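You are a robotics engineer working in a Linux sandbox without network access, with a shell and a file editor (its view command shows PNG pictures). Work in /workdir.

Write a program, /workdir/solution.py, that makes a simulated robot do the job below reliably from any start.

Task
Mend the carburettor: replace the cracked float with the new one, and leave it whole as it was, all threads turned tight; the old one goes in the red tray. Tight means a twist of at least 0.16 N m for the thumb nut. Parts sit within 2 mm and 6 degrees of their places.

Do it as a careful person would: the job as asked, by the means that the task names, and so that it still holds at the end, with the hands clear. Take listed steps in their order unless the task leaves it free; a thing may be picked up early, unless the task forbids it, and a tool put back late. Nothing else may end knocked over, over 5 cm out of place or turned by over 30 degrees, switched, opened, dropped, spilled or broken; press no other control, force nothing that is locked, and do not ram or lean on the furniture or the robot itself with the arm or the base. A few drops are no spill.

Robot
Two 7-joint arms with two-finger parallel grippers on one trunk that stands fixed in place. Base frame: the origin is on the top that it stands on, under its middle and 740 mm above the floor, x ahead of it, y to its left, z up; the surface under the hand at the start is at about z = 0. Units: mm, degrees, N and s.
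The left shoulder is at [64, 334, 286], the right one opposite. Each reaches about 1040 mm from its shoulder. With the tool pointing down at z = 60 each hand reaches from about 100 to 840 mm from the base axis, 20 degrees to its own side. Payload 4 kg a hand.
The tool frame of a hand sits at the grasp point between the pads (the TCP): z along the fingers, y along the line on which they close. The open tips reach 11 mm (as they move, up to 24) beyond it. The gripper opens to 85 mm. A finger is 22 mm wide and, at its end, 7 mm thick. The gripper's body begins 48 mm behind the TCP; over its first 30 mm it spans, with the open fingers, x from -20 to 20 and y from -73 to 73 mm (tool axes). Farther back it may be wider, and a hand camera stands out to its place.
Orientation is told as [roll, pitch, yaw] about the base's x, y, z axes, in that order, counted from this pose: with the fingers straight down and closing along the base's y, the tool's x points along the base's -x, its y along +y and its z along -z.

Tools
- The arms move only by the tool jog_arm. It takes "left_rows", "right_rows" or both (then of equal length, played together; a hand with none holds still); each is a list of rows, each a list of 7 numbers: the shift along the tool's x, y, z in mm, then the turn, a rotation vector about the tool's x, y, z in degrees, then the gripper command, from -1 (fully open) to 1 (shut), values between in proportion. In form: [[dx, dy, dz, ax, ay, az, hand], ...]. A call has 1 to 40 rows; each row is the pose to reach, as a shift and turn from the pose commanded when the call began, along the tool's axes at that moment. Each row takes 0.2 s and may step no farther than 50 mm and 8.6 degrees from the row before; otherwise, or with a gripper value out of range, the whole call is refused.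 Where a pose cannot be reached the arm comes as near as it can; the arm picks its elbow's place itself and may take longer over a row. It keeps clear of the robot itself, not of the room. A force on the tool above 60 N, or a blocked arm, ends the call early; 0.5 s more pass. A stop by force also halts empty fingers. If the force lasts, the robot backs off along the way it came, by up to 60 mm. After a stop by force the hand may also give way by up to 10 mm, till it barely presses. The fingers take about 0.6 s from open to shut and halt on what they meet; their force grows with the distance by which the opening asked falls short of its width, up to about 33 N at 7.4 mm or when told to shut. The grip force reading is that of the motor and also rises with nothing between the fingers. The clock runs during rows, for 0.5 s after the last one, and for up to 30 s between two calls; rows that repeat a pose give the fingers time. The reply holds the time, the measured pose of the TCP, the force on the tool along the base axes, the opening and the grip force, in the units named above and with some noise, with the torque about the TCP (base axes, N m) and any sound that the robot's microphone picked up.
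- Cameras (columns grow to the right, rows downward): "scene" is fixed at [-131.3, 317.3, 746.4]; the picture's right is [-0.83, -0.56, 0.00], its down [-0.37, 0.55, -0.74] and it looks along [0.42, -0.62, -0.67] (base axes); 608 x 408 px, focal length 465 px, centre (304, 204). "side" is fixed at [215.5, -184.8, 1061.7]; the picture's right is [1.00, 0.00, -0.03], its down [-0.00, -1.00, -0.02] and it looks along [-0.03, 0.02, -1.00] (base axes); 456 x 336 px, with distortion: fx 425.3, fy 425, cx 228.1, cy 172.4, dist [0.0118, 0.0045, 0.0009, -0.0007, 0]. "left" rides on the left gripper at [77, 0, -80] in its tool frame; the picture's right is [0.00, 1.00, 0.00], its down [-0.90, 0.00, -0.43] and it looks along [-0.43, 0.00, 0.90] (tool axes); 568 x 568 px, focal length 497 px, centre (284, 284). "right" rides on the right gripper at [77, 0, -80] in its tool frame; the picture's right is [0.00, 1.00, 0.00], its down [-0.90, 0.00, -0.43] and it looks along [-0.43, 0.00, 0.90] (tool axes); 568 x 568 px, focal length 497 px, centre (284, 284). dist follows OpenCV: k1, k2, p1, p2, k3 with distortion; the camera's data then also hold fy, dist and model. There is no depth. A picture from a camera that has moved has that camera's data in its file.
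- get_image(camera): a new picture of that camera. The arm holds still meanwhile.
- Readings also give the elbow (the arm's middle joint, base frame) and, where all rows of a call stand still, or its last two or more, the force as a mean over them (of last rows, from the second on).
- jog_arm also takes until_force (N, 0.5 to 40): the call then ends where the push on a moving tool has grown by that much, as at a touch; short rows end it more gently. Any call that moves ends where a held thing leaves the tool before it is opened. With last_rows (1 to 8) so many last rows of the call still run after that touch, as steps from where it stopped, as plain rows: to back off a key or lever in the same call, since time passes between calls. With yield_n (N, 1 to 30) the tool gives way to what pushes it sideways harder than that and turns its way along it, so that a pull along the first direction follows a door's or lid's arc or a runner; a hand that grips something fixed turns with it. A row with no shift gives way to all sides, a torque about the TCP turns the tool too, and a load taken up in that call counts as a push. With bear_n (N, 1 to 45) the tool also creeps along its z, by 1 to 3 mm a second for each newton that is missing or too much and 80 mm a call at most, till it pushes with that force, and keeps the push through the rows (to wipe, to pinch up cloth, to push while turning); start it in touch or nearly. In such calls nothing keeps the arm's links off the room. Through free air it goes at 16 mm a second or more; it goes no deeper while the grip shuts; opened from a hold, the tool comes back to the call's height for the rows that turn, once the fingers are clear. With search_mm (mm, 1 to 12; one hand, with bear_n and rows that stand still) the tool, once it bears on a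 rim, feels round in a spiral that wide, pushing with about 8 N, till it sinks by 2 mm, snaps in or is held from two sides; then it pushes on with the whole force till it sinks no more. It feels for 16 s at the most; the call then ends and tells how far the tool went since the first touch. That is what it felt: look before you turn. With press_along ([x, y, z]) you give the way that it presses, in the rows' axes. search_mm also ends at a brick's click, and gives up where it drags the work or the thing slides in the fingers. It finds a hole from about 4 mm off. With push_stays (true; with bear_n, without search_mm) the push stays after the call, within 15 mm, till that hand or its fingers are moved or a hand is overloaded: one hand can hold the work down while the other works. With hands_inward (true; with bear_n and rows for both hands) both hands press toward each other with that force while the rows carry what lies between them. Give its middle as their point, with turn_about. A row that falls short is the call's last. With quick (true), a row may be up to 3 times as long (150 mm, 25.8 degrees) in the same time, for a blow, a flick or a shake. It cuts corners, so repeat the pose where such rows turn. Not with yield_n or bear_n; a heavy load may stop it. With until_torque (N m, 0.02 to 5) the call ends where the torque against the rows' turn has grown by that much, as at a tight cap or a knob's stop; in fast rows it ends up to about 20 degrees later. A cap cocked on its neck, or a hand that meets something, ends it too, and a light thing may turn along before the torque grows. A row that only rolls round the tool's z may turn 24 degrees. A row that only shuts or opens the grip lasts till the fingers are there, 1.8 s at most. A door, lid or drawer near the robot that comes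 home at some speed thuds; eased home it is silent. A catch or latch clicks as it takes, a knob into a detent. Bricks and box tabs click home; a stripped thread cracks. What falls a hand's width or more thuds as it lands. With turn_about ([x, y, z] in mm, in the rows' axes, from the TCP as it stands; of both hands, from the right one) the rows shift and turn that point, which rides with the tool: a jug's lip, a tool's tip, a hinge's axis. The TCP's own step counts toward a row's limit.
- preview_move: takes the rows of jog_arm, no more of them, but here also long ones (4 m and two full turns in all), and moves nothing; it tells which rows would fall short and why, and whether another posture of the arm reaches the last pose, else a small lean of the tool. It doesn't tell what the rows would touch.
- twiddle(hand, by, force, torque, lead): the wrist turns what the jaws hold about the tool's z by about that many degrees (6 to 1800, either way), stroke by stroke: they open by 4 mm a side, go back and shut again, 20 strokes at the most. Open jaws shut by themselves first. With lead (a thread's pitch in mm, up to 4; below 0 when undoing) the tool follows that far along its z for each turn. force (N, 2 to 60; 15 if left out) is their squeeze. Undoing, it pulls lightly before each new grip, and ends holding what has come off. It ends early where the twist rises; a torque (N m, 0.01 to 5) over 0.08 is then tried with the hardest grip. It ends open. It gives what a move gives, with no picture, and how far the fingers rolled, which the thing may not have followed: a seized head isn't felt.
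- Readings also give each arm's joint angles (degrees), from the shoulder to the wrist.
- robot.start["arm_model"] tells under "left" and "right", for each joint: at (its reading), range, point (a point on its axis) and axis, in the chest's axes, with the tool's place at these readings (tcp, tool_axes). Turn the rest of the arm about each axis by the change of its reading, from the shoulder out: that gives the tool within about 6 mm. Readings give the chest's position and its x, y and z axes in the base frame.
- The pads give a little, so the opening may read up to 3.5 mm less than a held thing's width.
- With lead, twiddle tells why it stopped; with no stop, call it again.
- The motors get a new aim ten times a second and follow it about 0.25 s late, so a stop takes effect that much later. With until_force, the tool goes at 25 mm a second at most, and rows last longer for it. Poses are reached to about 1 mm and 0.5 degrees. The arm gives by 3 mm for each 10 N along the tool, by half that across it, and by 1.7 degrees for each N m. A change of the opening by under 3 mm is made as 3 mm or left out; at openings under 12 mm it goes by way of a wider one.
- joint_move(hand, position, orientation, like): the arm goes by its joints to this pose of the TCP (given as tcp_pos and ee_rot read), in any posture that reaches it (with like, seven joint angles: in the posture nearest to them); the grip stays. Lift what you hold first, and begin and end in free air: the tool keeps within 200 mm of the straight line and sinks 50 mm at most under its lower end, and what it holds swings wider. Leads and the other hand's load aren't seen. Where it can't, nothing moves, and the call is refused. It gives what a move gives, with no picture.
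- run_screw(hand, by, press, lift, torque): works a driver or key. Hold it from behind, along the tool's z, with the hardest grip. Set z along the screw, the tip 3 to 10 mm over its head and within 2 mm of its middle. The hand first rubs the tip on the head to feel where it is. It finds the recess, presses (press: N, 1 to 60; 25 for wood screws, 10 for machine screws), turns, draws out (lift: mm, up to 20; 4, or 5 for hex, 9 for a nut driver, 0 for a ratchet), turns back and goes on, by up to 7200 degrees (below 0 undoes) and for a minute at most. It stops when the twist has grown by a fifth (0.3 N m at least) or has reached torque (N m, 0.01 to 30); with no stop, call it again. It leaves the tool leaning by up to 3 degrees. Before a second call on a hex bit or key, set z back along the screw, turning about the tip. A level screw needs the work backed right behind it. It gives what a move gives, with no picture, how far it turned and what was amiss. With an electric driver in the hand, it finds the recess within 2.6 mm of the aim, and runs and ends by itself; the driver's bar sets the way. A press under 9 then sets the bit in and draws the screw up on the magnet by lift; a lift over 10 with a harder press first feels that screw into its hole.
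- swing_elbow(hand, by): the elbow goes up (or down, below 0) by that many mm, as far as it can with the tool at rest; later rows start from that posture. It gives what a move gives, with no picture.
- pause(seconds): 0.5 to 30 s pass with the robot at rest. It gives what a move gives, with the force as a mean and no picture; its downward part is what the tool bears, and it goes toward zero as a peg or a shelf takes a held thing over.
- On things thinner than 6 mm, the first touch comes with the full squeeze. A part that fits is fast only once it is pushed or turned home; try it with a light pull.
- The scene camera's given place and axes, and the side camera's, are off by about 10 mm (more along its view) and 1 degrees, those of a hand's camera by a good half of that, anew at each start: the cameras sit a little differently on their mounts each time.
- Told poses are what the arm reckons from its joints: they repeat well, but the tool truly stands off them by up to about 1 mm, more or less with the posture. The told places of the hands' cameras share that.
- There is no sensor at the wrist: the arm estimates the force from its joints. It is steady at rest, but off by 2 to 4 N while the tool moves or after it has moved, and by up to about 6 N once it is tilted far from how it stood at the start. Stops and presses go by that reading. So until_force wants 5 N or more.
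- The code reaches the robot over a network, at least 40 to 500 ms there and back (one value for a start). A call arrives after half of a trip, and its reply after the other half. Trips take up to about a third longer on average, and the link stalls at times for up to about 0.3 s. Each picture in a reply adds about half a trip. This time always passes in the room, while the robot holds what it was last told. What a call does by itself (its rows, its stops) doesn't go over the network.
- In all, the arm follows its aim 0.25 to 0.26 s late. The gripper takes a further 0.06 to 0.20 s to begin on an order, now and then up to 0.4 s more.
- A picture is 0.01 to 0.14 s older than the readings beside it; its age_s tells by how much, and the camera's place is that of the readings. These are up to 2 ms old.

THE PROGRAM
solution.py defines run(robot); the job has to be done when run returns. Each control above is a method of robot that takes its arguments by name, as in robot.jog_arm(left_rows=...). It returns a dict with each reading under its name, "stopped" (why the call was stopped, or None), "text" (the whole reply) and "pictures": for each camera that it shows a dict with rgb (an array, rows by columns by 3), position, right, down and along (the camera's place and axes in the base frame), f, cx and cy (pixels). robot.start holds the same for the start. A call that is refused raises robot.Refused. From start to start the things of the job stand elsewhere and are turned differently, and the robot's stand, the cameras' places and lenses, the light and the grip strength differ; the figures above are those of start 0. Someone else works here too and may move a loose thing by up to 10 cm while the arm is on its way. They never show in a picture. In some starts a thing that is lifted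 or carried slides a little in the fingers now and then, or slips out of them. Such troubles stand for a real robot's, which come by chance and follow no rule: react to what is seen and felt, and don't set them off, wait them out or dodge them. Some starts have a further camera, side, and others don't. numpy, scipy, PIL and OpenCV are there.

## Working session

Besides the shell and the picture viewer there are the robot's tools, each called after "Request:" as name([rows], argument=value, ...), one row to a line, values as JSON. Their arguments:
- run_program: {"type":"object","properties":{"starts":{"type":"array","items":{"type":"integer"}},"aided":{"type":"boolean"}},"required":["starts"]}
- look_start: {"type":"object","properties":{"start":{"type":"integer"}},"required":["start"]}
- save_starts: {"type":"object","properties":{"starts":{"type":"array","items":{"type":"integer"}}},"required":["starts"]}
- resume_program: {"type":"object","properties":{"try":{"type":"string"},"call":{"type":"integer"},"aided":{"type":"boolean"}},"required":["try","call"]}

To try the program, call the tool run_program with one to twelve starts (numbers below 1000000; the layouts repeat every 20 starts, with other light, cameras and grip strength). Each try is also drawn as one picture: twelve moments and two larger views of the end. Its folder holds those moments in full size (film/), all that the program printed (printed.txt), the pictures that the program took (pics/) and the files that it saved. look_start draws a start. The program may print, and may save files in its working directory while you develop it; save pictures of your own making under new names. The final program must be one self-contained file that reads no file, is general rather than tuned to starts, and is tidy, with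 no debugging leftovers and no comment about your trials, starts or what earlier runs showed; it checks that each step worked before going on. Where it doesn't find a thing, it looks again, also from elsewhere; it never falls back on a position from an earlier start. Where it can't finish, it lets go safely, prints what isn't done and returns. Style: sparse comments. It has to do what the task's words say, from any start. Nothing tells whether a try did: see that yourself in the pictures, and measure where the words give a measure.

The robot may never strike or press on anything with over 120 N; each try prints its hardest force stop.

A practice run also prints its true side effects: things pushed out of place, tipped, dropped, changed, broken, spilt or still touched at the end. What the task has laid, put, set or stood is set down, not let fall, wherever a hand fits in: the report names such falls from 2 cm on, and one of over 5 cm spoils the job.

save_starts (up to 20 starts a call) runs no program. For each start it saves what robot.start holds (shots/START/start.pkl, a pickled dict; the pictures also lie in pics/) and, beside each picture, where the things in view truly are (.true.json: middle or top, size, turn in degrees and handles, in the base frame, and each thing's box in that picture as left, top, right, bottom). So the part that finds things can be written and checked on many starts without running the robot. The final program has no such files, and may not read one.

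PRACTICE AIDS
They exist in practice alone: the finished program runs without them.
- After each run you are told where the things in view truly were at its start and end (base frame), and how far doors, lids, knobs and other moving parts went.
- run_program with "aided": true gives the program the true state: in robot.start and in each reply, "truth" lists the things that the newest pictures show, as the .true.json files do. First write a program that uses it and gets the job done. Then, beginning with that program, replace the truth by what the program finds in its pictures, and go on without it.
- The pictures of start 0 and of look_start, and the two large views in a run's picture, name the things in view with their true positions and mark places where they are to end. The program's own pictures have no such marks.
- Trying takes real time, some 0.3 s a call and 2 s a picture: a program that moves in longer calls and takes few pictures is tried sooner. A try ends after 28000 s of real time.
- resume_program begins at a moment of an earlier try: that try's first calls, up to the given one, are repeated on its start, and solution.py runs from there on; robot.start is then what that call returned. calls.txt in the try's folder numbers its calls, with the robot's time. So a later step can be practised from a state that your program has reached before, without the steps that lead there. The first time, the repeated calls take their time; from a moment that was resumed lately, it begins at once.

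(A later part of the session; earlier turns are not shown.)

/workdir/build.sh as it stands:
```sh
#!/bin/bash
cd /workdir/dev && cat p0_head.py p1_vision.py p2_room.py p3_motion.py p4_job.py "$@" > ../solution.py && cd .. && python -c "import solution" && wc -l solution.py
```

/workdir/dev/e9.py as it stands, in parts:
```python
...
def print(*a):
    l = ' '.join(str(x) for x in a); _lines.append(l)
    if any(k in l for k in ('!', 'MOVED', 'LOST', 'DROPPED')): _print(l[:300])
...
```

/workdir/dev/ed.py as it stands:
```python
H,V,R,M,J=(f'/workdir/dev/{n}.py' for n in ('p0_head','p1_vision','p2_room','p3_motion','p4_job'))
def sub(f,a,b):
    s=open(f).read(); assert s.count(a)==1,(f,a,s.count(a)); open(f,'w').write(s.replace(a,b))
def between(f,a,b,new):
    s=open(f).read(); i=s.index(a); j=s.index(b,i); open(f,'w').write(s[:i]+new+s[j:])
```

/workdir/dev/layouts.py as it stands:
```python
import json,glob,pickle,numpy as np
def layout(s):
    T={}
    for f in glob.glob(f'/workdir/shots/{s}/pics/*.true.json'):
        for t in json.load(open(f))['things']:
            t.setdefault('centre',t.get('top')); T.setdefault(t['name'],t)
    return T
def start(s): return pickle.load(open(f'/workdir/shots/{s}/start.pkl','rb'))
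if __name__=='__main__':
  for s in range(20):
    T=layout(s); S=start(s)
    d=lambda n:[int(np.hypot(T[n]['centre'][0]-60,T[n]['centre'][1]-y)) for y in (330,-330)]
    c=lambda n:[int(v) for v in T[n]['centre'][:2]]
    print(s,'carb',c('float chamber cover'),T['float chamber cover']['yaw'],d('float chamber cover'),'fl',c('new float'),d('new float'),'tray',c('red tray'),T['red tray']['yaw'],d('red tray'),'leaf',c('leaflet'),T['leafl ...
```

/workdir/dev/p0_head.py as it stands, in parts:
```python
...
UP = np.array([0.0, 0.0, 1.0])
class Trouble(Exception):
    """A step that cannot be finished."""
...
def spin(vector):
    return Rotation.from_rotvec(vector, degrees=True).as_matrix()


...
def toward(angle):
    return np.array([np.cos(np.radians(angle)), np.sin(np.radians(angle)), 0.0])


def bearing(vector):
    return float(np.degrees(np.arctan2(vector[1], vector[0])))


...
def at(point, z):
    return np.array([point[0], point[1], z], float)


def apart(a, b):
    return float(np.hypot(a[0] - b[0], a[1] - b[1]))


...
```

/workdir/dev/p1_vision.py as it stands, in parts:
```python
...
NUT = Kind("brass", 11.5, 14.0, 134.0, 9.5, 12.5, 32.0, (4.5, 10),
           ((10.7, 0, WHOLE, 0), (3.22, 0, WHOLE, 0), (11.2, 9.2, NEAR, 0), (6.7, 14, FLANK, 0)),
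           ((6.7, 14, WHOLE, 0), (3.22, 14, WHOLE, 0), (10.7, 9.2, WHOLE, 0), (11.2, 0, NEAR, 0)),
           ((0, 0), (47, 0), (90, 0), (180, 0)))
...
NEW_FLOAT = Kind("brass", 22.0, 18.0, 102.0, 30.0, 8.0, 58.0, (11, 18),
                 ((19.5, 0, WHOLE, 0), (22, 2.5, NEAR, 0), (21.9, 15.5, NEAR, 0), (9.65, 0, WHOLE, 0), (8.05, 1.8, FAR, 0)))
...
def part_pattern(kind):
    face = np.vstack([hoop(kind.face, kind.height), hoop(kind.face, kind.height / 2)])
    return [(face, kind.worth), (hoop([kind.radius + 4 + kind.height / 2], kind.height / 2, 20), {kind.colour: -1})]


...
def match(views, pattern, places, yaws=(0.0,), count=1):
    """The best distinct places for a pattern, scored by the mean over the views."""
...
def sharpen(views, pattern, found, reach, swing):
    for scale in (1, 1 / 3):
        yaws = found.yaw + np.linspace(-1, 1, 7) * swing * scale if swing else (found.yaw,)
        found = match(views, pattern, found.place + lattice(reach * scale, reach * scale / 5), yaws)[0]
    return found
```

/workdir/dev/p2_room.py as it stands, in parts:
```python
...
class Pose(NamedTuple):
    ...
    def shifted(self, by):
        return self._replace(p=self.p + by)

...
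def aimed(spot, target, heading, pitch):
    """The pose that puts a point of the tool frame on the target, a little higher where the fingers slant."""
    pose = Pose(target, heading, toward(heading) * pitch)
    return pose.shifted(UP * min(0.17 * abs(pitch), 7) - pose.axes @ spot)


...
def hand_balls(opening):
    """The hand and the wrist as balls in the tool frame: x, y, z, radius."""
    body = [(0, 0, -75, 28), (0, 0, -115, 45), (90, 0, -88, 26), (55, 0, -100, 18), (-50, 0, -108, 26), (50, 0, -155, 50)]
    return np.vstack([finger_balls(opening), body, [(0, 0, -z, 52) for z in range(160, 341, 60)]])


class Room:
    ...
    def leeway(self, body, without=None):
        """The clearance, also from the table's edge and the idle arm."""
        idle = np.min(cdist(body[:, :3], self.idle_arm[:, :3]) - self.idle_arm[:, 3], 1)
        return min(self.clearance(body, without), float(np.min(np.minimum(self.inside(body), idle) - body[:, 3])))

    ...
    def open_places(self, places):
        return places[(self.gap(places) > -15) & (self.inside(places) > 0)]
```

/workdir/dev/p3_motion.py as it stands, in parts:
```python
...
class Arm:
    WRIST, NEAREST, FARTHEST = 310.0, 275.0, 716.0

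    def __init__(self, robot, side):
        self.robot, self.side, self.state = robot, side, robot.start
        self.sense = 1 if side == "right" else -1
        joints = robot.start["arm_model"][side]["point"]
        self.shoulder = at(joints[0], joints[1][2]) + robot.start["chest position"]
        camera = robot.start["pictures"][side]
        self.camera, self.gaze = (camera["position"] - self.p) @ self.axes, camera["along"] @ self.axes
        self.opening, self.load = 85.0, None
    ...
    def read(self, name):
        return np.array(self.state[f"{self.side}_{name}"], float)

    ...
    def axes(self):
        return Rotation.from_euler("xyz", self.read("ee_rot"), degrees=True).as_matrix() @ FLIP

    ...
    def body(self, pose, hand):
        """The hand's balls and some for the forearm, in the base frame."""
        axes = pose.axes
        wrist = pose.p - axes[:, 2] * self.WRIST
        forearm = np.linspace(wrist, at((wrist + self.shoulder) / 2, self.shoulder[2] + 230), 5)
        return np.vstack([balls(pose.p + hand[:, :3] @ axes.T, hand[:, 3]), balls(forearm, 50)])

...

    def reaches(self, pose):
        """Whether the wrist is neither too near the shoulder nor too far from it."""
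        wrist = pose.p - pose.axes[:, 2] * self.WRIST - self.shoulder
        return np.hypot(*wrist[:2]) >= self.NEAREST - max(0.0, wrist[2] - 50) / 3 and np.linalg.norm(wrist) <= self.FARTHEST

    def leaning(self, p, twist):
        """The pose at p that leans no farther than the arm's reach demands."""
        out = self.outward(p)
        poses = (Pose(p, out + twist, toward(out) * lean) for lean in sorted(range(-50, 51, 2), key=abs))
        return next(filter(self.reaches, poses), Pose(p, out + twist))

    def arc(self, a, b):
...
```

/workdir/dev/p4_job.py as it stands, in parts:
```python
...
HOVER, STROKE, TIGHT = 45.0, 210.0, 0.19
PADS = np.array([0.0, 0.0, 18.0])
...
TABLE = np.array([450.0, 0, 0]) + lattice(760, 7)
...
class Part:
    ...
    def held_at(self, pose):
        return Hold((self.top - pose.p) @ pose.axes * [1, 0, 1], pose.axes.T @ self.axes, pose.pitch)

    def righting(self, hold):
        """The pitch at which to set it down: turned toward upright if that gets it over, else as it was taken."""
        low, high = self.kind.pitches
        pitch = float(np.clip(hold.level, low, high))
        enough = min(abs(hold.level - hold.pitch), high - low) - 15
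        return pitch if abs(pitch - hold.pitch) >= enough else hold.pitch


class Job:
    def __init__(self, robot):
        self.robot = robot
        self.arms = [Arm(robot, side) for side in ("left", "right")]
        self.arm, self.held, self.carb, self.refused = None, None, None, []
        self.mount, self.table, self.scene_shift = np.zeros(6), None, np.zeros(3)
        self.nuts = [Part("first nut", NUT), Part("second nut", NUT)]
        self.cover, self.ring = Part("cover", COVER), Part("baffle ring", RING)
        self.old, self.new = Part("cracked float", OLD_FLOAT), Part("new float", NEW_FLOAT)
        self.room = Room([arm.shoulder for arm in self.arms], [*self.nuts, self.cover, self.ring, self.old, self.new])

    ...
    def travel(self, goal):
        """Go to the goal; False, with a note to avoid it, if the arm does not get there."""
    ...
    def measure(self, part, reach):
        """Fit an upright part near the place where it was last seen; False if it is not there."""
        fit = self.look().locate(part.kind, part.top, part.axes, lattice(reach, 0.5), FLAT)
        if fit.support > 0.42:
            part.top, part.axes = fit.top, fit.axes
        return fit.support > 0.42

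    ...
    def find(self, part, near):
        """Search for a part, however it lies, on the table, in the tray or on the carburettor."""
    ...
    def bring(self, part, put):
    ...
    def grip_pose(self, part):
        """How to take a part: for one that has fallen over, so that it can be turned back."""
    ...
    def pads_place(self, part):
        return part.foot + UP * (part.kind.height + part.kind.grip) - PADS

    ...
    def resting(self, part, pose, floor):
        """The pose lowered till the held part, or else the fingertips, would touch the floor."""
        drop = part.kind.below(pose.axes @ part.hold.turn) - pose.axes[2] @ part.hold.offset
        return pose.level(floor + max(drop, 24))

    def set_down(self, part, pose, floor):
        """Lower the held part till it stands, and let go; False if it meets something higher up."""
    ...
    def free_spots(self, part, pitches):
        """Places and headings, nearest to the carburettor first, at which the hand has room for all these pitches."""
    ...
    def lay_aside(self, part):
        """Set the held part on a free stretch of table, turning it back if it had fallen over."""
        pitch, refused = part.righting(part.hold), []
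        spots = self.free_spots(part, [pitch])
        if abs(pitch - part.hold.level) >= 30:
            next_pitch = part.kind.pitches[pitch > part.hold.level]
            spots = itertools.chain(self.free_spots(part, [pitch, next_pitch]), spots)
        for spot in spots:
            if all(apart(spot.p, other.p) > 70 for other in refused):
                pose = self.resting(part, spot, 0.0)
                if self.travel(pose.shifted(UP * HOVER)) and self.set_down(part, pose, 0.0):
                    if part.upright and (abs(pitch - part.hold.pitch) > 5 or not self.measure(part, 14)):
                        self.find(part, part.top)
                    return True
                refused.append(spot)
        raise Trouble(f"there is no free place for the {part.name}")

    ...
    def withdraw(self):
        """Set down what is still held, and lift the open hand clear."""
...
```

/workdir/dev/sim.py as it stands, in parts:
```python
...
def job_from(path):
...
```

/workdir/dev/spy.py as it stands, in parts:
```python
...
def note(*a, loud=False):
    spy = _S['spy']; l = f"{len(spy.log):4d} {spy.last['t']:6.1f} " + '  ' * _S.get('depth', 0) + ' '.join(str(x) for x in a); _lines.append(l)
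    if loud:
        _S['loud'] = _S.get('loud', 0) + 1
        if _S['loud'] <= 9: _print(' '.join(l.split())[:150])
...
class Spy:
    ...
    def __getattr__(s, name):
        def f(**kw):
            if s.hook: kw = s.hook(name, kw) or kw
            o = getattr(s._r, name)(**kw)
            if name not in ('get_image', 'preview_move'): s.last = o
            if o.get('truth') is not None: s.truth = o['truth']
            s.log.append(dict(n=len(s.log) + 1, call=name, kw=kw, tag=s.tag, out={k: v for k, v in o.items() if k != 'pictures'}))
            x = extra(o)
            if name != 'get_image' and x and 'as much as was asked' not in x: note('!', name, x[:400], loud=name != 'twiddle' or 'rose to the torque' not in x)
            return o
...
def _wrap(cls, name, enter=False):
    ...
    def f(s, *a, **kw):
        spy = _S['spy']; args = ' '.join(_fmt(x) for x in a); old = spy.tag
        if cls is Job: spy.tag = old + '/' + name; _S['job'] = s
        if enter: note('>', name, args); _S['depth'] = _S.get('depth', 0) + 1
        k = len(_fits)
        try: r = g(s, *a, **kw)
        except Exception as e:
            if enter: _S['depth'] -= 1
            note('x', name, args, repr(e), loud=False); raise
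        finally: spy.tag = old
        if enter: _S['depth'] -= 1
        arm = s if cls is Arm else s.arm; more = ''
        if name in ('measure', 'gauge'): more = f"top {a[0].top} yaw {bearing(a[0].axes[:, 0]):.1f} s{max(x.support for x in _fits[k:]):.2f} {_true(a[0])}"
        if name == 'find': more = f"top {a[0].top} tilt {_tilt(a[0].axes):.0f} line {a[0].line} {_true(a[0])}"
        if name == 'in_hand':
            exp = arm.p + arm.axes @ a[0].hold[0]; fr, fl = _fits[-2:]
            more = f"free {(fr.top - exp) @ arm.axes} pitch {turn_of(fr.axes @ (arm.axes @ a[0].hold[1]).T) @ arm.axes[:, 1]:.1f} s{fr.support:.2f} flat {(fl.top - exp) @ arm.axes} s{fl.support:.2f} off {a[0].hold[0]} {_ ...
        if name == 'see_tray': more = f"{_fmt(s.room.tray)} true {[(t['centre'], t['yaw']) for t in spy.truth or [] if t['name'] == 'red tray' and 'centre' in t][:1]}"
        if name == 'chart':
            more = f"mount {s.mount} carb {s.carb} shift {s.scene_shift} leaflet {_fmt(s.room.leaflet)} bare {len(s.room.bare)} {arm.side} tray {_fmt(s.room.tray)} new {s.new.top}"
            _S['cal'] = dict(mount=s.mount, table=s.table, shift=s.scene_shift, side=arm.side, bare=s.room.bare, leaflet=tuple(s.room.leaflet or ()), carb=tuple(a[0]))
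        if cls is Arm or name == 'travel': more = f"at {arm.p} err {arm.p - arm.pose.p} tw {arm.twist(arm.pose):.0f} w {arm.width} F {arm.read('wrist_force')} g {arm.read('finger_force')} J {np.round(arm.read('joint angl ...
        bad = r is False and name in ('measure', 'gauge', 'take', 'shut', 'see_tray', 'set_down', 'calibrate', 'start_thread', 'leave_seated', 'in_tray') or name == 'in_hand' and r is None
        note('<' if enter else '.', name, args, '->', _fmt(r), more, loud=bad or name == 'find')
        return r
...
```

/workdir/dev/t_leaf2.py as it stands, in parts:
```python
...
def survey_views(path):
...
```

```bash
cd /workdir && sed -n 272,300p runs/022_start6/notes.txt | cut -c1-210; cat > /tmp/t.py <<'EOF'
exec(open('/workdir/dev/sim.py').read())
J=job_from('runs/022_start6'); c=J.cover
c.top=np.array([154,90.8,4.1]); c.axes=spin(UP*77)@spin([0,180,0])
print(J.grip_pose(c), J.grip_pose(c).pitch)
for p in (-55,-40,-20,0,30,55):
    q=aimed(PADS,J.pads_place(c),77,p); print(p,J.arm.reaches(q),J.arm.reaches(q.shifted(UP*HOVER)),J.room.leeway(J.arm.body(q,hand_balls(85)),c),c.held_at(q).level,c.righting(c.held_at(q)))
EOF
python /tmp/t.py
```

```text
 415  839.2     . shut kind -> True at [203.4 282.   41.8] err [ 0.4  0.1 -0. ] tw -29 w 55.6 F [ 0.3 -0.9 -2.7] g 44.5 J [ 64  62 -30  61  29  64 -46]
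 415  839.2   < take cover -> True 
 415  839.2   > fit cover
 415  839.2     > lay_aside cover
 416  842.8       . travel P[155.   90.   82.9] h77 l0 p0 -> True at [154.5  90.3  82.6] err [-0.5  0.3 -0.3] tw 0 w 55.6 F [-0.3 -1.6 -2. ] g 44.0 J [ 51  41 -40 106  36  46 -33]
 418  847.5       . feel 31.9 6 -> False at [154.4  90.2  41.8] err [-0.6  0.2  0. ] tw 0 w 55.6 F [-0.1 -0.7 -0.4] g 44.7 J [ 54  45 -36 108  40  40 -36]
 420  849.9       . set_down cover P[155.   90.   37.9] h77 l0 p0 0.0 -> True 
 420  849.9     < lay_aside cover -> True 
 420  849.9   < fit cover -> False 
 420  849.9   > take cover
 420  849.9     > find cover [154.4  89.9   3.8]
 421  853.1       . travel P[168.6 153.3 218.8] h77 l0 p0 -> True at [168.5 154.  218.7] err [-0.1  0.7 -0.1] tw -0 w 85.2 F [-0.5  0.2 -1.4] g 0.0 J [ 51  37 -46  83  27  72 -22]
 424  857.9       . travel P[158.3 110.  137.6] h77 l0 p0 -> True at [157.7 110.5 136.9] err [-0.6  0.5 -0.7] tw 0 w 85.2 F [-0.4 -0.5 -1.5] g 0.2 J [ 50  38 -44  99  31  56 -28]
 426  858.9       . recognise [154.4  92.9   0. ] F[154.   90.8   4.1] t180 s0.92
 426  858.9     < find cover [154.4  89.9   3.8] -> None top [154.   90.8   4.1] tilt 180 line -103.02156139119862 true [154.0, 91.0, 20.0] yaw -102.0 tilt 180
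 427  864.4     ! jog_arm right hand out of reach, approached as far as the arm can: row 12 (row 12: joint 6 at its end (1 is at the shoulder); short by 1.0 mm and 7.0 degrees)
 428  865.5     ! jog_arm right hand out of reach, approached as far as the arm can: row 1 (row 1: joint 6 at its end (1 is at the shoulder); short by 26.0 mm and 1.0 degrees)
 429  869.8     . straighten  -> None at [156.3 107.1 145.9] err [0. 0. 0.] tw -1 w 85.2 F [-0.2 -1.1 -1.3] g 0.0 J [ 88  29  15 100  -9  52   8]
 430  873.2     ! jog_arm right hand out of reach, approached as far as the arm can: row 12 (row 12: joint 6 at its end (1 is at the shoulder); short by 0.0 mm and 7.0 degrees)
 431  874.2     ! jog_arm right hand out of reach, approached as far as the arm can: row 1 (row 1: joint 6 at its end (1 is at the shoulder); short by 28.0 mm and 0.0 degrees)
 432  878.5     . straighten  -> None at [157.2 104.7 149.4] err [0. 0. 0.] tw -1 w 85.2 F [-1.  -1.4 -1.3] g 0.1 J [ 64  30 -19 100  12  52 -11]
 432  878.5     . travel P[157.3 105.1  86.4] h77 l55 p-55 -> False at [157.2 104.7 149.4] err [0. 0. 0.] tw -1 w 85.2 F [-1.  -1.4 -1.3] g 0.1 J [ 64  30 -19 100  12  52 -11]
 433  880.5     . travel P[154.   90.8  87.1] h77 l0 p0 -> True at [153.8  90.8  87.6] err [-0.2  0.   0.5] tw -0 w 85.2 F [-1.2 -0.3 -1.1] g 0.1 J [ 66  34 -17 107  14  41 -14]
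 435  884.7     . feel 42.1 10 -> True at [154.2  90.7  42.7] err [ 0.2 -0.1  0.6] tw -0 w 85.2 F [-0.6  0.2 -2.3] g 0.0 J [ 67  40 -15 108  17  34 -16]
 435  884.7     . settle  -> None at [154.2  90.7  42.7] err [ 0.2 -0.1  0.6] tw -0 w 85.2 F [-0.6  0.2 -2.3] g 0.0 J [ 67  40 -15 108  17  34 -16]
 436  886.6     . shut kind -> True at [154.2  90.6  42.7] err [ 0.2 -0.2  0.6] tw -0 w 55.6 F [-0.7 -0.6 -1.4] g 44.4 J [ 67  40 -15 108  17  34 -16]
 436  886.6   < take cover -> True 
 436  886.6   > fit cover
 436  886.6     > lay_aside cover
Pose(p=array([156.6 , 102.07,  44.69]), heading=np.float64(77.0), lean=array([ -9.  , -38.97,  -0.  ])) -40.0
-55 True True -20.01695290691885 124.99999999999999 68.0
-40 True True 6.249826098823149 140.0 68.0
-20 True True 38.131697589333896 160.0 -20.0
0 True True 37.44540551030791 180.0 0.0
30 False False 12.300261033355326 -150.0 30.0
55 False False 3.176769000927706 -125.00000000000001 -55.0
```

```bash
cd /workdir && cat > /tmp/e.py <<'EOF'
exec(open('/workdir/dev/ed.py').read())
sub(M,'    WRIST, NEAREST, FARTHEST = 310.0, 275.0, 716.0\n','    UPPER, FORE, WRIST, NEAREST, FARTHEST = 421.0, 314.0, 310.0, 275.0, 716.0\n')
between(M,'    def reaches(','    def leaning(','''    def reaches(self, pose):
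        """Whether the wrist is neither too near the shoulder nor too far from it, nor bent too sharply."""
        along = pose.axes[:, 2]
        wrist = pose.p - along * self.WRIST - self.shoulder
        reach = np.linalg.norm(wrist)
        if reach > self.FARTHEST or np.hypot(*wrist[:2]) < max(self.NEAREST - max(0.0, wrist[2] - 50) / 3, 120):
            return False
        slope = np.arcsin(wrist[2] / reach) - np.arccos((reach ** 2 + self.FORE ** 2 - self.UPPER ** 2) / (2 * reach * self.FORE))
        return at(toward(bearing(wrist)) * np.cos(slope), np.sin(slope)) @ along > -0.42

''')
between(J,'        low, high = self.kind.pitches\n        pitch = float','\n\nclass Job','''        turn = np.clip(hold.level - hold.pitch, -100, 100)
        pitch = float(np.clip(hold.pitch + turn, *self.kind.pitches))
        return pitch if abs(pitch - hold.pitch) >= min(abs(turn) - 15, 80) else hold.pitch
''')
between(J,'        pitch, refused = part.righting(part.hold), []','        raise Trouble(f"there is no free place','''        hold, pitch, refused = part.hold, part.righting(part.hold), []
        plans = [[pitch], [hold.pitch]]
        if abs(pitch - hold.level) >= 30:
            plans.insert(0, [pitch, np.copysign(40, pitch - hold.level)])
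        for spot in itertools.chain(*(self.free_spots(part, pitches) for pitches in plans)):
            if all(apart(spot.p, other.p) > 70 for other in refused):
                pose = self.resting(part, spot, 0.0)
                if self.travel(pose.shifted(UP * HOVER)) and self.set_down(part, pose, 0.0):
                    if part.upright and (abs(spot.pitch - hold.pitch) > 5 or not self.measure(part, 14)):
                        self.find(part, part.top)
                    return True
                refused.append(spot)
''')
EOF
python /tmp/e.py; cat > dev/drill.py <<'EOF'
_P, _MAXD = 0.035, 14
def _hook(spy):
    rng = np.random.default_rng(int(abs(spy.start['pictures']['scene']['position'][0]) * 100)); done = _S['done'] = []
    def hook(name, kw):
        job = _S.get('job')
        if not (name == 'jog_arm' and job and job.arm and job.arm.load and _S.get('armed') and len(done) < _MAXD): return None
        if not (job.held or job.arm.load is not NUT) or 'set_down' in spy.tag: return None
        key = job.arm.side + '_rows'; rows = kw[key]
        if len(rows) < 4 or _S.get('bring_drops', 0) >= 1: return None
        p = _P * (0.4 if 'until_force' in kw else 1)
        if rng.random() > 1 - (1 - p) ** len(rows): return None
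        k = int(rng.integers(1, len(rows) - 1)); rows = [list(r) for r in rows[:k + 2]]
        for r in rows[k:]: r[6] = max(-1.0, 1 - (job.arm.width + 9) / 42.5)
        done.append(_S['part'].name); _S['bring_drops'] = _S.get('bring_drops', 0) + 1
        o = spy._r.jog_arm(**{key: (rows + [rows[-1]] * 2)[-40:]}); note('INJECT drop', _S['part'].name, o[job.arm.side + '_tcp_pos'], spy.tag)
        spy.log.append(dict(n=len(spy.log) + 1, call='jog_arm', kw={}, tag='inject', out={k: v for k, v in o.items() if k != 'pictures'}))
        return {key: [[0, 0, 0, 0, 0, 0, 1.0]]}
    return hook
def _steps(job):
    lost = set(); res = _S['res'] = []
    def do(part, put):
        if part in lost: return
        if put == job.fit and lost & {job.old, job.new, job.ring, job.cover}: put = job.lay_aside
        _S['part'], _S['bring_drops'] = part, 0; n = len(_S['spy'].log)
        try: job.bring(part, put); ok = True
        except Trouble as e:
            ok = False; lost.add(part); note('FAILED', part.name, e, loud=True); job.withdraw(); job.held = None
        if _S['bring_drops'] or not ok: res.append(f"{part.name.split()[-1] if 'float' not in part.name else part.name[:3]}@{n}{'+' if ok else '-'}{len(_S['spy'].log) - n}")
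    def arm(): _S['armed'] = True
    yield 'survey', job.survey
    yield 'arm', arm
    for nut in job.nuts: yield 'nut', partial(do, nut, job.lay_aside)
    for k in range(2):
        for part, put in [(job.cover, job.lay_aside), (job.ring, job.lay_aside), (job.new, job.lay_aside) if k else (job.old, job.lay_in_tray),
                          (job.new, job.fit), (job.ring, job.fit), (job.cover, job.fit), (job.nuts[k], job.lay_aside)]:
            yield part.name, partial(do, part, put)
    yield 'sum', lambda: _print(' '.join(res))
Job.steps = _steps
EOF
sed -i "s/loud=bad or name == 'find')/loud=bad and not _S.get('armed') or name == 'find' and not _S.get('armed'))/; s/loud=name != 'twiddle' or 'rose to the torque' not in x)/loud=(name != 'twiddle' or 'rose to the torque' not in x) and ('thud' not in x or not _S.get('armed')))/" dev/spy.py
./build.sh spy.py drill.py; cat > /tmp/t.py <<'EOF'
exec(open('/workdir/dev/t_leaf2.py').read().split("if __name__")[0])
for path in sorted(glob.glob('runs/02[0-2]_*')):
    try: J=job_from(path); R,first,hand,scenes=survey_views(path)
    except Exception as e: print(path,e); continue
    views=hand[:3]+[first,scenes[-1]]; T=layout(int(path.split('start')[-1])%20); J.new.top=None; J.room.tray=None
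    places=J.room.open_places(TABLE); ms=match(views,part_pattern(NEW_FLOAT),places,count=2); m=sharpen(views,part_pattern(NEW_FLOAT),ms[0],6,0)
    print(path[5:],round(m.score,2),round(apart(m.place,T['new float']['centre'])),round(ms[1].score,2),end=' | ')
EOF
python /tmp/t.py
```

```text
1435 solution.py
020_start10 0.82 1 0.0 | runs/020_start12 'NoneType' object is not subscriptable
runs/020_start13 'NoneType' object is not subscriptable
020_start15 0.42 7 0.0 | 020_start16 0.44 4 0.0 | 020_start17 0.9 4 0.31 | 020_start18 0.82 3 0.0 | 020_start19 0.86 3 0.11 | 020_start5 0.8 2 0.36 | runs/020_start7 'NoneType' object is not subscriptable
020_start8 0.6 2 0.0 | runs/020_start9 'NoneType' object is not subscriptable
021_start11 0.55 5 0.02 | 021_start12 0.77 3 0.29 | 021_start13 0.86 0 0.08 | 021_start14 0.56 7 0.17 | 021_start15 0.41 7 0.0 | 021_start16 0.43 4 0.0 | 021_start2 0.8 5 0.18 | 021_start6 0.6 2 0.07 | 021_start7 0.69 3 0.0 | 021_start9 0.9 4 0.09 | 022_start40 0.61 3 0.25 | 022_start41 0.77 2 0.12 | 022_start43 0.57 6 0.02 | 022_start44 1.0 2 0.26 | 022_start49 0.98 2 0.0 | 022_start51 0.6 3 0.29 | 022_start57 0.68 3 0.04 | 022_start6 0.6 2 0.08 | 
```

Request:
run_program(starts=[60,61,62,63,64,65,66,67,68,69,70,71], aided=true)

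```text
start 60: the program ran to its end; ended at 1474 s after 734 calls; force stops 0; side effects: none; picture: runs/023_start60/film.png
truly, at the start (base frame, mm): new float middle [249.0, 70.0, 9.0], turned 170.0 degrees; float chamber cover middle [320.0, -150.0, 104.0], turned -90.0 degrees; thumb nut middle [320.0, -112.0, 127.0], turned -90.0 degrees; thumb nut middle [320.0, -188.0, 127.0], turned -90.0 degrees; red tray top [216.0, -403.0, 4.0], turned -123.0 degrees; leaflet middle [526.0, -123.0, 133.0], turned -92.0 degrees; red tray middle [216.0, -403.0, 14.0], turned -123.0 degrees
truly, at the end (base frame, mm): 
519 1096.3 FAILED cover there is no room to grip the cover
nut@119+103 cover@222+42 cra@286+61 new@347+43 ring@390+62 cover@452-68 ring@539+40 new@579+37 new@616+38 ring@654+39 nut@693+40
The float is replaced and both nuts are tight.
calls 734 t 1473.9 cpu 44

start 61: the program ran to its end; ended at 1216 s after 705 calls; force stops 0; side effects: ca baffle on the floor; picture: runs/023_start61/film.png
truly, at the start (base frame, mm): new float middle [221.0, 7.0, 9.0], turned -51.0 degrees; float chamber cover middle [320.0, -150.0, 104.0], turned -90.0 degrees; thumb nut middle [320.0, -112.0, 127.0], turned -90.0 degrees; thumb nut middle [320.0, -188.0, 127.0], turned -90.0 degrees; red tray top [402.0, -443.0, 4.0], turned -82.0 degrees; leaflet middle [650.0, -196.0, 133.0], turned -74.0 degrees; red tray middle [402.0, -443.0, 14.0], turned -82.0 degrees
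truly, at the end (base frame, mm): 
669 1166.8 FAILED baffle ring there is no room to grip the baffle ring
cover@201+48 ring@249+41 cra@290+42 new@332+45 cover@400+74 new@547+45 ring@592-78
The float is replaced and both nuts are tight.
calls 705 t 1216.3 cpu 44

start 62: the program ran to its end; ended at 1458 s after 797 calls; force stops 0; side effects: none; picture: runs/023_start62/film.png
truly, at the start (base frame, mm): new float middle [321.0, 87.0, 9.0], turned -22.0 degrees; float chamber cover middle [320.0, -100.0, 104.0], turned -90.0 degrees; thumb nut middle [320.0, -62.0, 127.0], turned -90.0 degrees; thumb nut middle [320.0, -138.0, 127.0], turned -90.0 degrees; red tray top [298.0, -289.0, 4.0], turned -124.0 degrees; leaflet middle [590.0, -203.0, 133.0], turned -84.0 degrees; red tray middle [298.0, -289.0, 14.0], turned -124.0 degrees
truly, at the end (base frame, mm): 
680 1219.0 ! jog_arm right hand out of reach, approached as far as the arm can: row 22 (row 22: the arm would meet the robot's body; short by 24.0 mm 
721 1346.6 FAILED baffle ring there is no room to grip the baffle ring
nut@116+104 ring@239+43 cra@282+46 new@328+55 ring@383+44 cover@427+59 cover@508+44 ring@552-170
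The float is replaced and both nuts are tight.
calls 797 t 1458.4 cpu 39

start 63: the program ran to its end; ended at 1201 s after 732 calls; force stops 0; side effects: none; picture: runs/023_start63/film.png
truly, at the start (base frame, mm): new float middle [126.0, 51.0, 9.0], turned 130.0 degrees; float chamber cover middle [270.0, -100.0, 104.0], turned -90.0 degrees; thumb nut middle [270.0, -62.0, 127.0], turned -90.0 degrees; thumb nut middle [270.0, -138.0, 127.0], turned -90.0 degrees; red tray top [214.0, -349.0, 4.0], turned -113.0 degrees; leaflet middle [511.0, -204.0, 133.0], turned -90.0 degrees; red tray middle [214.0, -349.0, 14.0], turned -113.0 degrees
truly, at the end (base frame, mm): new float middle [269.0, -100.0, 93.0], turned -130.0 degrees; float chamber cover middle [270.0, -100.0, 104.0], turned -90.0 degrees; thumb nut middle [245.0, 16.0, 7.0], turned -117.0 degrees; thumb nut middle [351.0, 2.0, 7.0], turned 162.0 degrees; cracked float middle [215.0, -353.0, 13.0], turned -31.0 degrees; red tray top [214.0, -349.0, 4.0], turned -113.0 degrees; leaflet middle [515.0, -205.0, 133.0], turned -90.0 degrees
198 383.5 ! jog_arm stopped in row 4 (right hand): the held thing left the tool; the commanded pose is now the measured one
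305 601.4 ! jog_arm stopped in row 4 (right hand): the held thing left the tool; the commanded pose is now the measured one
360 689.2 ! jog_arm right hand out of reach, approached as far as the arm can: row 19 (row 19: joint 1, 7 at its end (1 is at the shoulder); short by 
cover@239+91 cover@429+51 ring@543+44 cover@658+53
The float is replaced and both nuts are tight.
calls 731 t 1201.4 cpu 39

start 64: the program ran to its end; ended at 954 s after 535 calls; force stops 0; side effects: none; picture: runs/023_start64/film.png
truly, at the start (base frame, mm): new float middle [469.0, -89.0, 9.0], turned 24.0 degrees; float chamber cover middle [550.0, 20.0, 104.0], turned 0.0 degrees; thumb nut middle [512.0, 20.0, 127.0], turned 0.0 degrees; thumb nut middle [588.0, 20.0, 127.0], turned 0.0 degrees; red tray top [725.0, -98.0, 4.0], turned 6.0 degrees; leaflet middle [494.0, 300.0, 133.0], turned -9.0 degrees
truly, at the end (base frame, mm): new float middle [550.0, 20.0, 93.0], turned 23.0 degrees; baffle ring middle [601.0, 179.0, 12.0], turned -90.0 degrees; float chamber cover middle [560.0, -150.0, 20.0], turned 20.0 degrees; thumb nut middle [517.0, 52.0, 15.0], turned 137.0 degrees; thumb nut middle [424.0, 45.0, 7.0], turned 59.0 degrees; cracked float middle [726.0, -93.0, 13.0], turned -145.0 degrees; red tray top [725.0, -98.0, 4.0], turned 6.0 degrees; leaflet middle [495.0, 300.0, 133.0], turned -9.0 degrees
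226 428.4 FAILED second nut there is no room to grip the second nut
374 677.4 ! jog_arm right hand out of reach, approached as far as the arm can: row 3 (row 3: the arm would meet the robot's body; short by 0.0 mm and 
375 678.8 ! jog_arm right hand out of reach, approached as far as the arm can: row 4 (row 4: the arm would meet the robot's body; short by 32.0 mm and
389 721.6 ! jog_arm right hand out of reach, approached as far as the arm can: row 7 (row 7: the arm would meet the robot's body; short by 10.0 mm and
390 728.4 ! jog_arm right hand out of reach, approached as far as the arm can: row 27 (row 27: the arm would meet the robot's body; short by 5.0 mm an
423 826.5 ! jog_arm right hand out of reach, approached as far as the arm can: row 14 (row 14: the arm would meet the other arm; short by 0.0 mm and 5
427 837.0 ! jog_arm right hand out of reach, approached as far as the arm can: row 19 (row 19: the arm would meet the other arm; short by 0.0 mm and 7
440 867.2 ! jog_arm right hand out of reach, approached as far as the arm can: row 12 (row 12: the arm would meet the other arm; short by 0.0 mm and 3
442 869.2 ! jog_arm right hand out of reach, approached as far as the arm can: row 3 (row 3: the arm would meet the other arm; short by 0.0 mm and 3.0
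nut@115-112 cra@268+42 ring@331-179 cover@510-8 nut@518-8 new@526-8
The float is replaced and both nuts are tight.
calls 535 t 954.2 cpu 36

start 65: the program ran to its end; ended at 1218 s after 650 calls; force stops 0; side effects: ca old was dropped, not set down; picture: runs/023_start65/film.png
truly, at the start (base frame, mm): new float middle [406.0, -89.0, 9.0], turned 109.0 degrees; float chamber cover middle [320.0, -200.0, 104.0], turned -90.0 degrees; thumb nut middle [320.0, -162.0, 127.0], turned -90.0 degrees; thumb nut middle [320.0, -238.0, 127.0], turned -90.0 degrees; red tray top [230.0, -383.0, 4.0], turned -107.0 degrees; leaflet middle [584.0, -317.0, 133.0], turned -96.0 degrees; red tray middle [230.0, -383.0, 14.0], turned -107.0 degrees
truly, at the end (base frame, mm): new float middle [379.0, -360.0, 9.0], turned 69.0 degrees; baffle ring middle [319.0, -76.0, 5.0], turned -136.0 degrees; float chamber cover middle [199.0, -91.0, 20.0], turned -121.0 degrees; thumb nut middle [408.0, -123.0, 7.0], turned 123.0 degrees; thumb nut middle [439.0, -195.0, 7.0], turned -30.0 degrees; cracked float middle [285.0, -331.0, 37.0], turned -157.0 degrees; red tray top [230.0, -383.0, 4.0], turned -107.0 degrees; leaflet middle [584.0, -317.0, 133.0], turned -96.0 degrees; red tray middle [230.0, -383.0, 14.0], turned -107.0 degrees
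131 280.0 ! jog_arm stopped in row 4 (right hand): the held thing left the tool; the commanded pose is now the measured one
402 791.1 FAILED cracked float the cracked float is not to be found
nut@30+128 cra@285-118 nut@463+49
The float is replaced and both nuts are tight.
calls 650 t 1217.6 cpu 25

start 66: the program ran to its end; ended at 1136 s after 657 calls; force stops 0; side effects: none; picture: runs/023_start66/film.png
truly, at the start (base frame, mm): new float middle [172.0, 201.0, 9.0], turned 154.0 degrees; float chamber cover middle [262.0, -21.0, 104.0], turned -45.0 degrees; thumb nut middle [235.0, 6.0, 127.0], turned -45.0 degrees; thumb nut middle [288.0, -48.0, 127.0], turned -45.0 degrees; red tray top [311.0, -193.0, 4.0], turned -72.0 degrees; leaflet middle [505.0, 194.0, 133.0], turned -26.0 degrees; red tray middle [311.0, -193.0, 14.0], turned -72.0 degrees
truly, at the end (base frame, mm): new float middle [291.0, 122.0, 9.0], turned -100.0 degrees; baffle ring middle [351.0, 61.0, 5.0], turned -105.0 degrees; float chamber cover middle [240.0, -128.0, 28.0], turned -158.0 degrees; thumb nut middle [381.0, -14.0, 7.0], turned -14.0 degrees; thumb nut middle [452.0, 20.0, 12.0], turned 42.0 degrees; cracked float middle [313.0, -194.0, 13.0], turned -135.0 degrees; red tray top [312.0, -198.0, 4.0], turned -70.0 degrees; leaflet middle [505.0, 194.0, 133.0], turned -26.0 degrees; red tray middle [312.0, -198.0, 14.0], turned -70.0 degrees
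454 818.0 ! jog_arm right hand out of reach, approached as far as the arm can: row 29 (row 29: the arm would meet the robot's body; short by 3.0 mm an
455 819.5 ! jog_arm right hand out of reach, approached as far as the arm can: row 4 (row 4: the arm would meet the robot's body; short by 5.0 mm and 
456 821.2 ! jog_arm right hand out of reach, approached as far as the arm can: row 4 (row 4: the arm would meet the robot's body; short by 15.0 mm and
461 839.9 FAILED cover there is no room to grip the cover
cover@203+52 ring@255+43 cra@298+46 cover@394-68 ring@483+37 new@520+44 ring@580+39 nut@619+37
The float is replaced and both nuts are tight.
calls 657 t 1135.5 cpu 39

start 67: the program ran to its end; ended at 1267 s after 656 calls; force stops 0; side effects: ca old was dropped, not set down; picture: runs/023_start67/film.png
truly, at the start (base frame, mm): new float middle [138.0, 60.0, 9.0], turned 72.0 degrees; float chamber cover middle [270.0, -50.0, 104.0], turned -90.0 degrees; thumb nut middle [270.0, -12.0, 127.0], turned -90.0 degrees; thumb nut middle [270.0, -88.0, 127.0], turned -90.0 degrees; red tray top [211.0, -281.0, 4.0], turned -112.0 degrees; leaflet middle [530.0, -60.0, 133.0], turned -84.0 degrees; red tray middle [211.0, -281.0, 14.0], turned -112.0 degrees
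truly, at the end (base frame, mm): new float middle [276.0, 104.0, 9.0], turned -3.0 degrees; baffle ring middle [155.0, 30.0, 5.0], turned -43.0 degrees; float chamber cover middle [365.0, -180.0, 20.0], turned -154.0 degrees; thumb nut middle [350.0, 44.0, 7.0], turned 95.0 degrees; thumb nut middle [215.0, 60.0, 7.0], turned 17.0 degrees; cracked float middle [289.0, -128.0, 13.0], turned -64.0 degrees; red tray top [211.0, -281.0, 4.0], turned -112.0 degrees; leaflet middle [530.0, -60.0, 133.0], turned -84.0 degrees; red tray middle [211.0, -281.0, 14.0], turned -112.0 degrees
411 845.2 FAILED cracked float the cracked float is not to be found
nut@30+106 nut@136+104 cover@240+39 cra@301-111 ring@430+35 nut@483+40
The float is replaced and both nuts are tight.
calls 656 t 1267.0 cpu 26

start 68: the program ran to its end; ended at 1229 s after 659 calls; force stops 0; side effects: none; picture: runs/023_start68/film.png
truly, at the start (base frame, mm): new float middle [236.0, 63.0, 9.0], turned 14.0 degrees; float chamber cover middle [320.0, -150.0, 104.0], turned -90.0 degrees; thumb nut middle [320.0, -112.0, 127.0], turned -90.0 degrees; thumb nut middle [320.0, -188.0, 127.0], turned -90.0 degrees; red tray top [294.0, -399.0, 4.0], turned -115.0 degrees; leaflet middle [623.0, -108.0, 133.0], turned -110.0 degrees; red tray middle [294.0, -399.0, 14.0], turned -115.0 degrees
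truly, at the end (base frame, mm): 
203 426.3 ! jog_arm the right forearm leant on something, up to 6 N
456 919.4 ! jog_arm right hand out of reach, approached as far as the arm can: row 31 (row 31: the arm would meet the other arm; short by 2.0 mm and 8
457 920.3 ! jog_arm right hand out of reach, approached as far as the arm can: row 1 (row 1: the arm would meet the other arm; short by 18.0 mm and 0.
458 921.2 ! jog_arm right hand out of reach, approached as far as the arm can: row 1 (row 1: the arm would meet the other arm; short by 31.0 mm and 1.
479 967.3 FAILED baffle ring there is no room to grip the baffle ring
nut@114+102 cra@257+65 new@322+92 ring@414-66 cover@480+39 new@555+44
The float is replaced and both nuts are tight.
calls 659 t 1228.7 cpu 27

start 69: the program ran to its end; ended at 1169 s after 706 calls; force stops 0; side effects: none; picture: runs/023_start69/film.png
truly, at the start (base frame, mm): new float middle [466.0, -89.0, 9.0], turned 101.0 degrees; float chamber cover middle [450.0, 20.0, 104.0], turned 0.0 degrees; thumb nut middle [412.0, 20.0, 127.0], turned 0.0 degrees; thumb nut middle [488.0, 20.0, 127.0], turned 0.0 degrees; red tray top [753.0, 56.0, 4.0], turned -37.0 degrees; leaflet middle [386.0, 252.0, 133.0], turned 15.0 degrees; red tray middle [753.0, 56.0, 14.0], turned -37.0 degrees
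truly, at the end (base frame, mm): new float middle [451.0, 20.0, 93.0], turned -145.0 degrees; float chamber cover middle [450.0, 20.0, 104.0], turned -1.0 degrees; thumb nut middle [501.0, 135.0, 7.0], turned 33.0 degrees; thumb nut middle [576.0, 16.0, 7.0], turned 48.0 degrees; cracked float middle [753.0, 60.0, 13.0], turned 43.0 degrees; red tray top [753.0, 56.0, 4.0], turned -37.0 degrees; leaflet middle [385.0, 253.0, 133.0], turned 15.0 degrees; red tray middle [753.0, 56.0, 14.0], turned -37.0 degrees
nut@42+112 cover@241+40 ring@281+41 new@345+42 cover@456+41 new@515+36 new@551+38 cover@615+72
The float is replaced and both nuts are tight.
calls 706 t 1168.8 cpu 27

start 70: the program ran to its end; ended at 1347 s after 638 calls; force stops 0; side effects: none; picture: runs/023_start70/film.png
truly, at the start (base frame, mm): new float middle [188.0, -110.0, 9.0], turned 112.0 degrees; float chamber cover middle [320.0, -150.0, 104.0], turned -90.0 degrees; thumb nut middle [320.0, -112.0, 127.0], turned -90.0 degrees; thumb nut middle [320.0, -188.0, 127.0], turned -90.0 degrees; red tray top [291.0, -430.0, 4.0], turned -114.0 degrees; red tray middle [291.0, -430.0, 14.0], turned -114.0 degrees; leaflet middle [610.0, -99.0, 133.0], turned -77.0 degrees
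truly, at the end (base frame, mm): new float middle [409.0, -255.0, 9.0], turned 141.0 degrees; baffle ring middle [410.0, -59.0, 5.0], turned 82.0 degrees; float chamber cover middle [536.0, -354.0, 28.0], turned -132.0 degrees; thumb nut middle [440.0, -149.0, 7.0], turned -58.0 degrees; thumb nut middle [320.0, -29.0, 7.0], turned -52.0 degrees; cracked float middle [296.0, -431.0, 13.0], turned 159.0 degrees; red tray top [291.0, -430.0, 4.0], turned -114.0 degrees; leaflet middle [610.0, -98.0, 133.0], turned -77.0 degrees
346 785.2 ! jog_arm right hand out of reach, approached as far as the arm can: row 28 (row 28: joint 1, 7 at its end (1 is at the shoulder); short by 
347 786.3 ! jog_arm right hand out of reach, approached as far as the arm can: row 2 (row 2: joint 1, 7 at its end (1 is at the shoulder); short by 11
418 1025.2 FAILED cover there is no room to grip the cover
nut@118+103 cover@221-198 new@463+39
The float is replaced and both nuts are tight.
calls 638 t 1347.3 cpu 82

start 71: the program ran to its end; ended at 1183 s after 601 calls; force stops 0; side effects: none; picture: runs/023_start71/film.png
truly, at the start (base frame, mm): new float middle [715.0, 145.0, 9.0], turned 84.0 degrees; float chamber cover middle [550.0, -20.0, 104.0], turned -180.0 degrees; thumb nut middle [588.0, -20.0, 127.0], turned -180.0 degrees; thumb nut middle [512.0, -20.0, 127.0], turned -180.0 degrees; red tray top [300.0, -113.0, 4.0], turned 161.0 degrees; leaflet middle [647.0, -285.0, 133.0], turned -175.0 degrees; red tray middle [300.0, -113.0, 14.0], turned 161.0 degrees
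truly, at the end (base frame, mm): new float middle [635.0, 90.0, 9.0], turned 43.0 degrees; baffle ring middle [487.0, -175.0, 14.0], turned -68.0 degrees; float chamber cover middle [379.0, 31.0, 20.0], turned -43.0 degrees; thumb nut middle [665.0, 16.0, 7.0], turned -149.0 degrees; thumb nut middle [530.0, 105.0, 7.0], turned 158.0 degrees; cracked float middle [306.0, -111.0, 13.0], turned 153.0 degrees; red tray top [300.0, -113.0, 4.0], turned 161.0 degrees; red tray middle [300.0, -113.0, 14.0], turned 161.0 degrees
290 605.9 ! jog_arm left hand out of reach, approached as far as the arm can: row 31 (row 31: the arm would meet the robot's body; short by 5.0 mm and
291 607.8 ! jog_arm left hand out of reach, approached as far as the arm can: row 5 (row 5: the arm would meet the robot's body; short by 3.0 mm and 4
292 609.6 ! jog_arm left hand out of reach, approached as far as the arm can: row 4 (row 4: the arm would meet the robot's body; short by 5.0 mm and 7
293 611.2 ! jog_arm left hand out of reach, approached as far as the arm can: row 4 (row 4: the arm would meet the robot's body; short by 3.0 mm and 6
369 810.2 ! jog_arm left hand out of reach, approached as far as the arm can: row 7 (row 7: the arm would meet the other arm; short by 14.0 mm and 3.0
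370 811.8 ! jog_arm left hand out of reach, approached as far as the arm can: row 4 (row 4: the arm would meet the other arm; short by 5.0 mm and 6.0 
371 813.4 ! jog_arm left hand out of reach, approached as far as the arm can: row 4 (row 4: the arm would meet the other arm; short by 13.0 mm and 2.0
372 815.3 ! jog_arm left hand out of reach, approached as far as the arm can: row 4 (row 4: the arm would meet the other arm; short by 5.0 mm and 6.0 
373 817.0 ! jog_arm left hand out of reach, approached as far as the arm can: row 4 (row 4: the arm would meet the other arm; short by 25.0 mm and 3.0
cover@211+38 ring@249-133 cra@382+49 new@431+40
The float is replaced and both nuts are tight.
calls 601 t 1182.5 cpu 37
```

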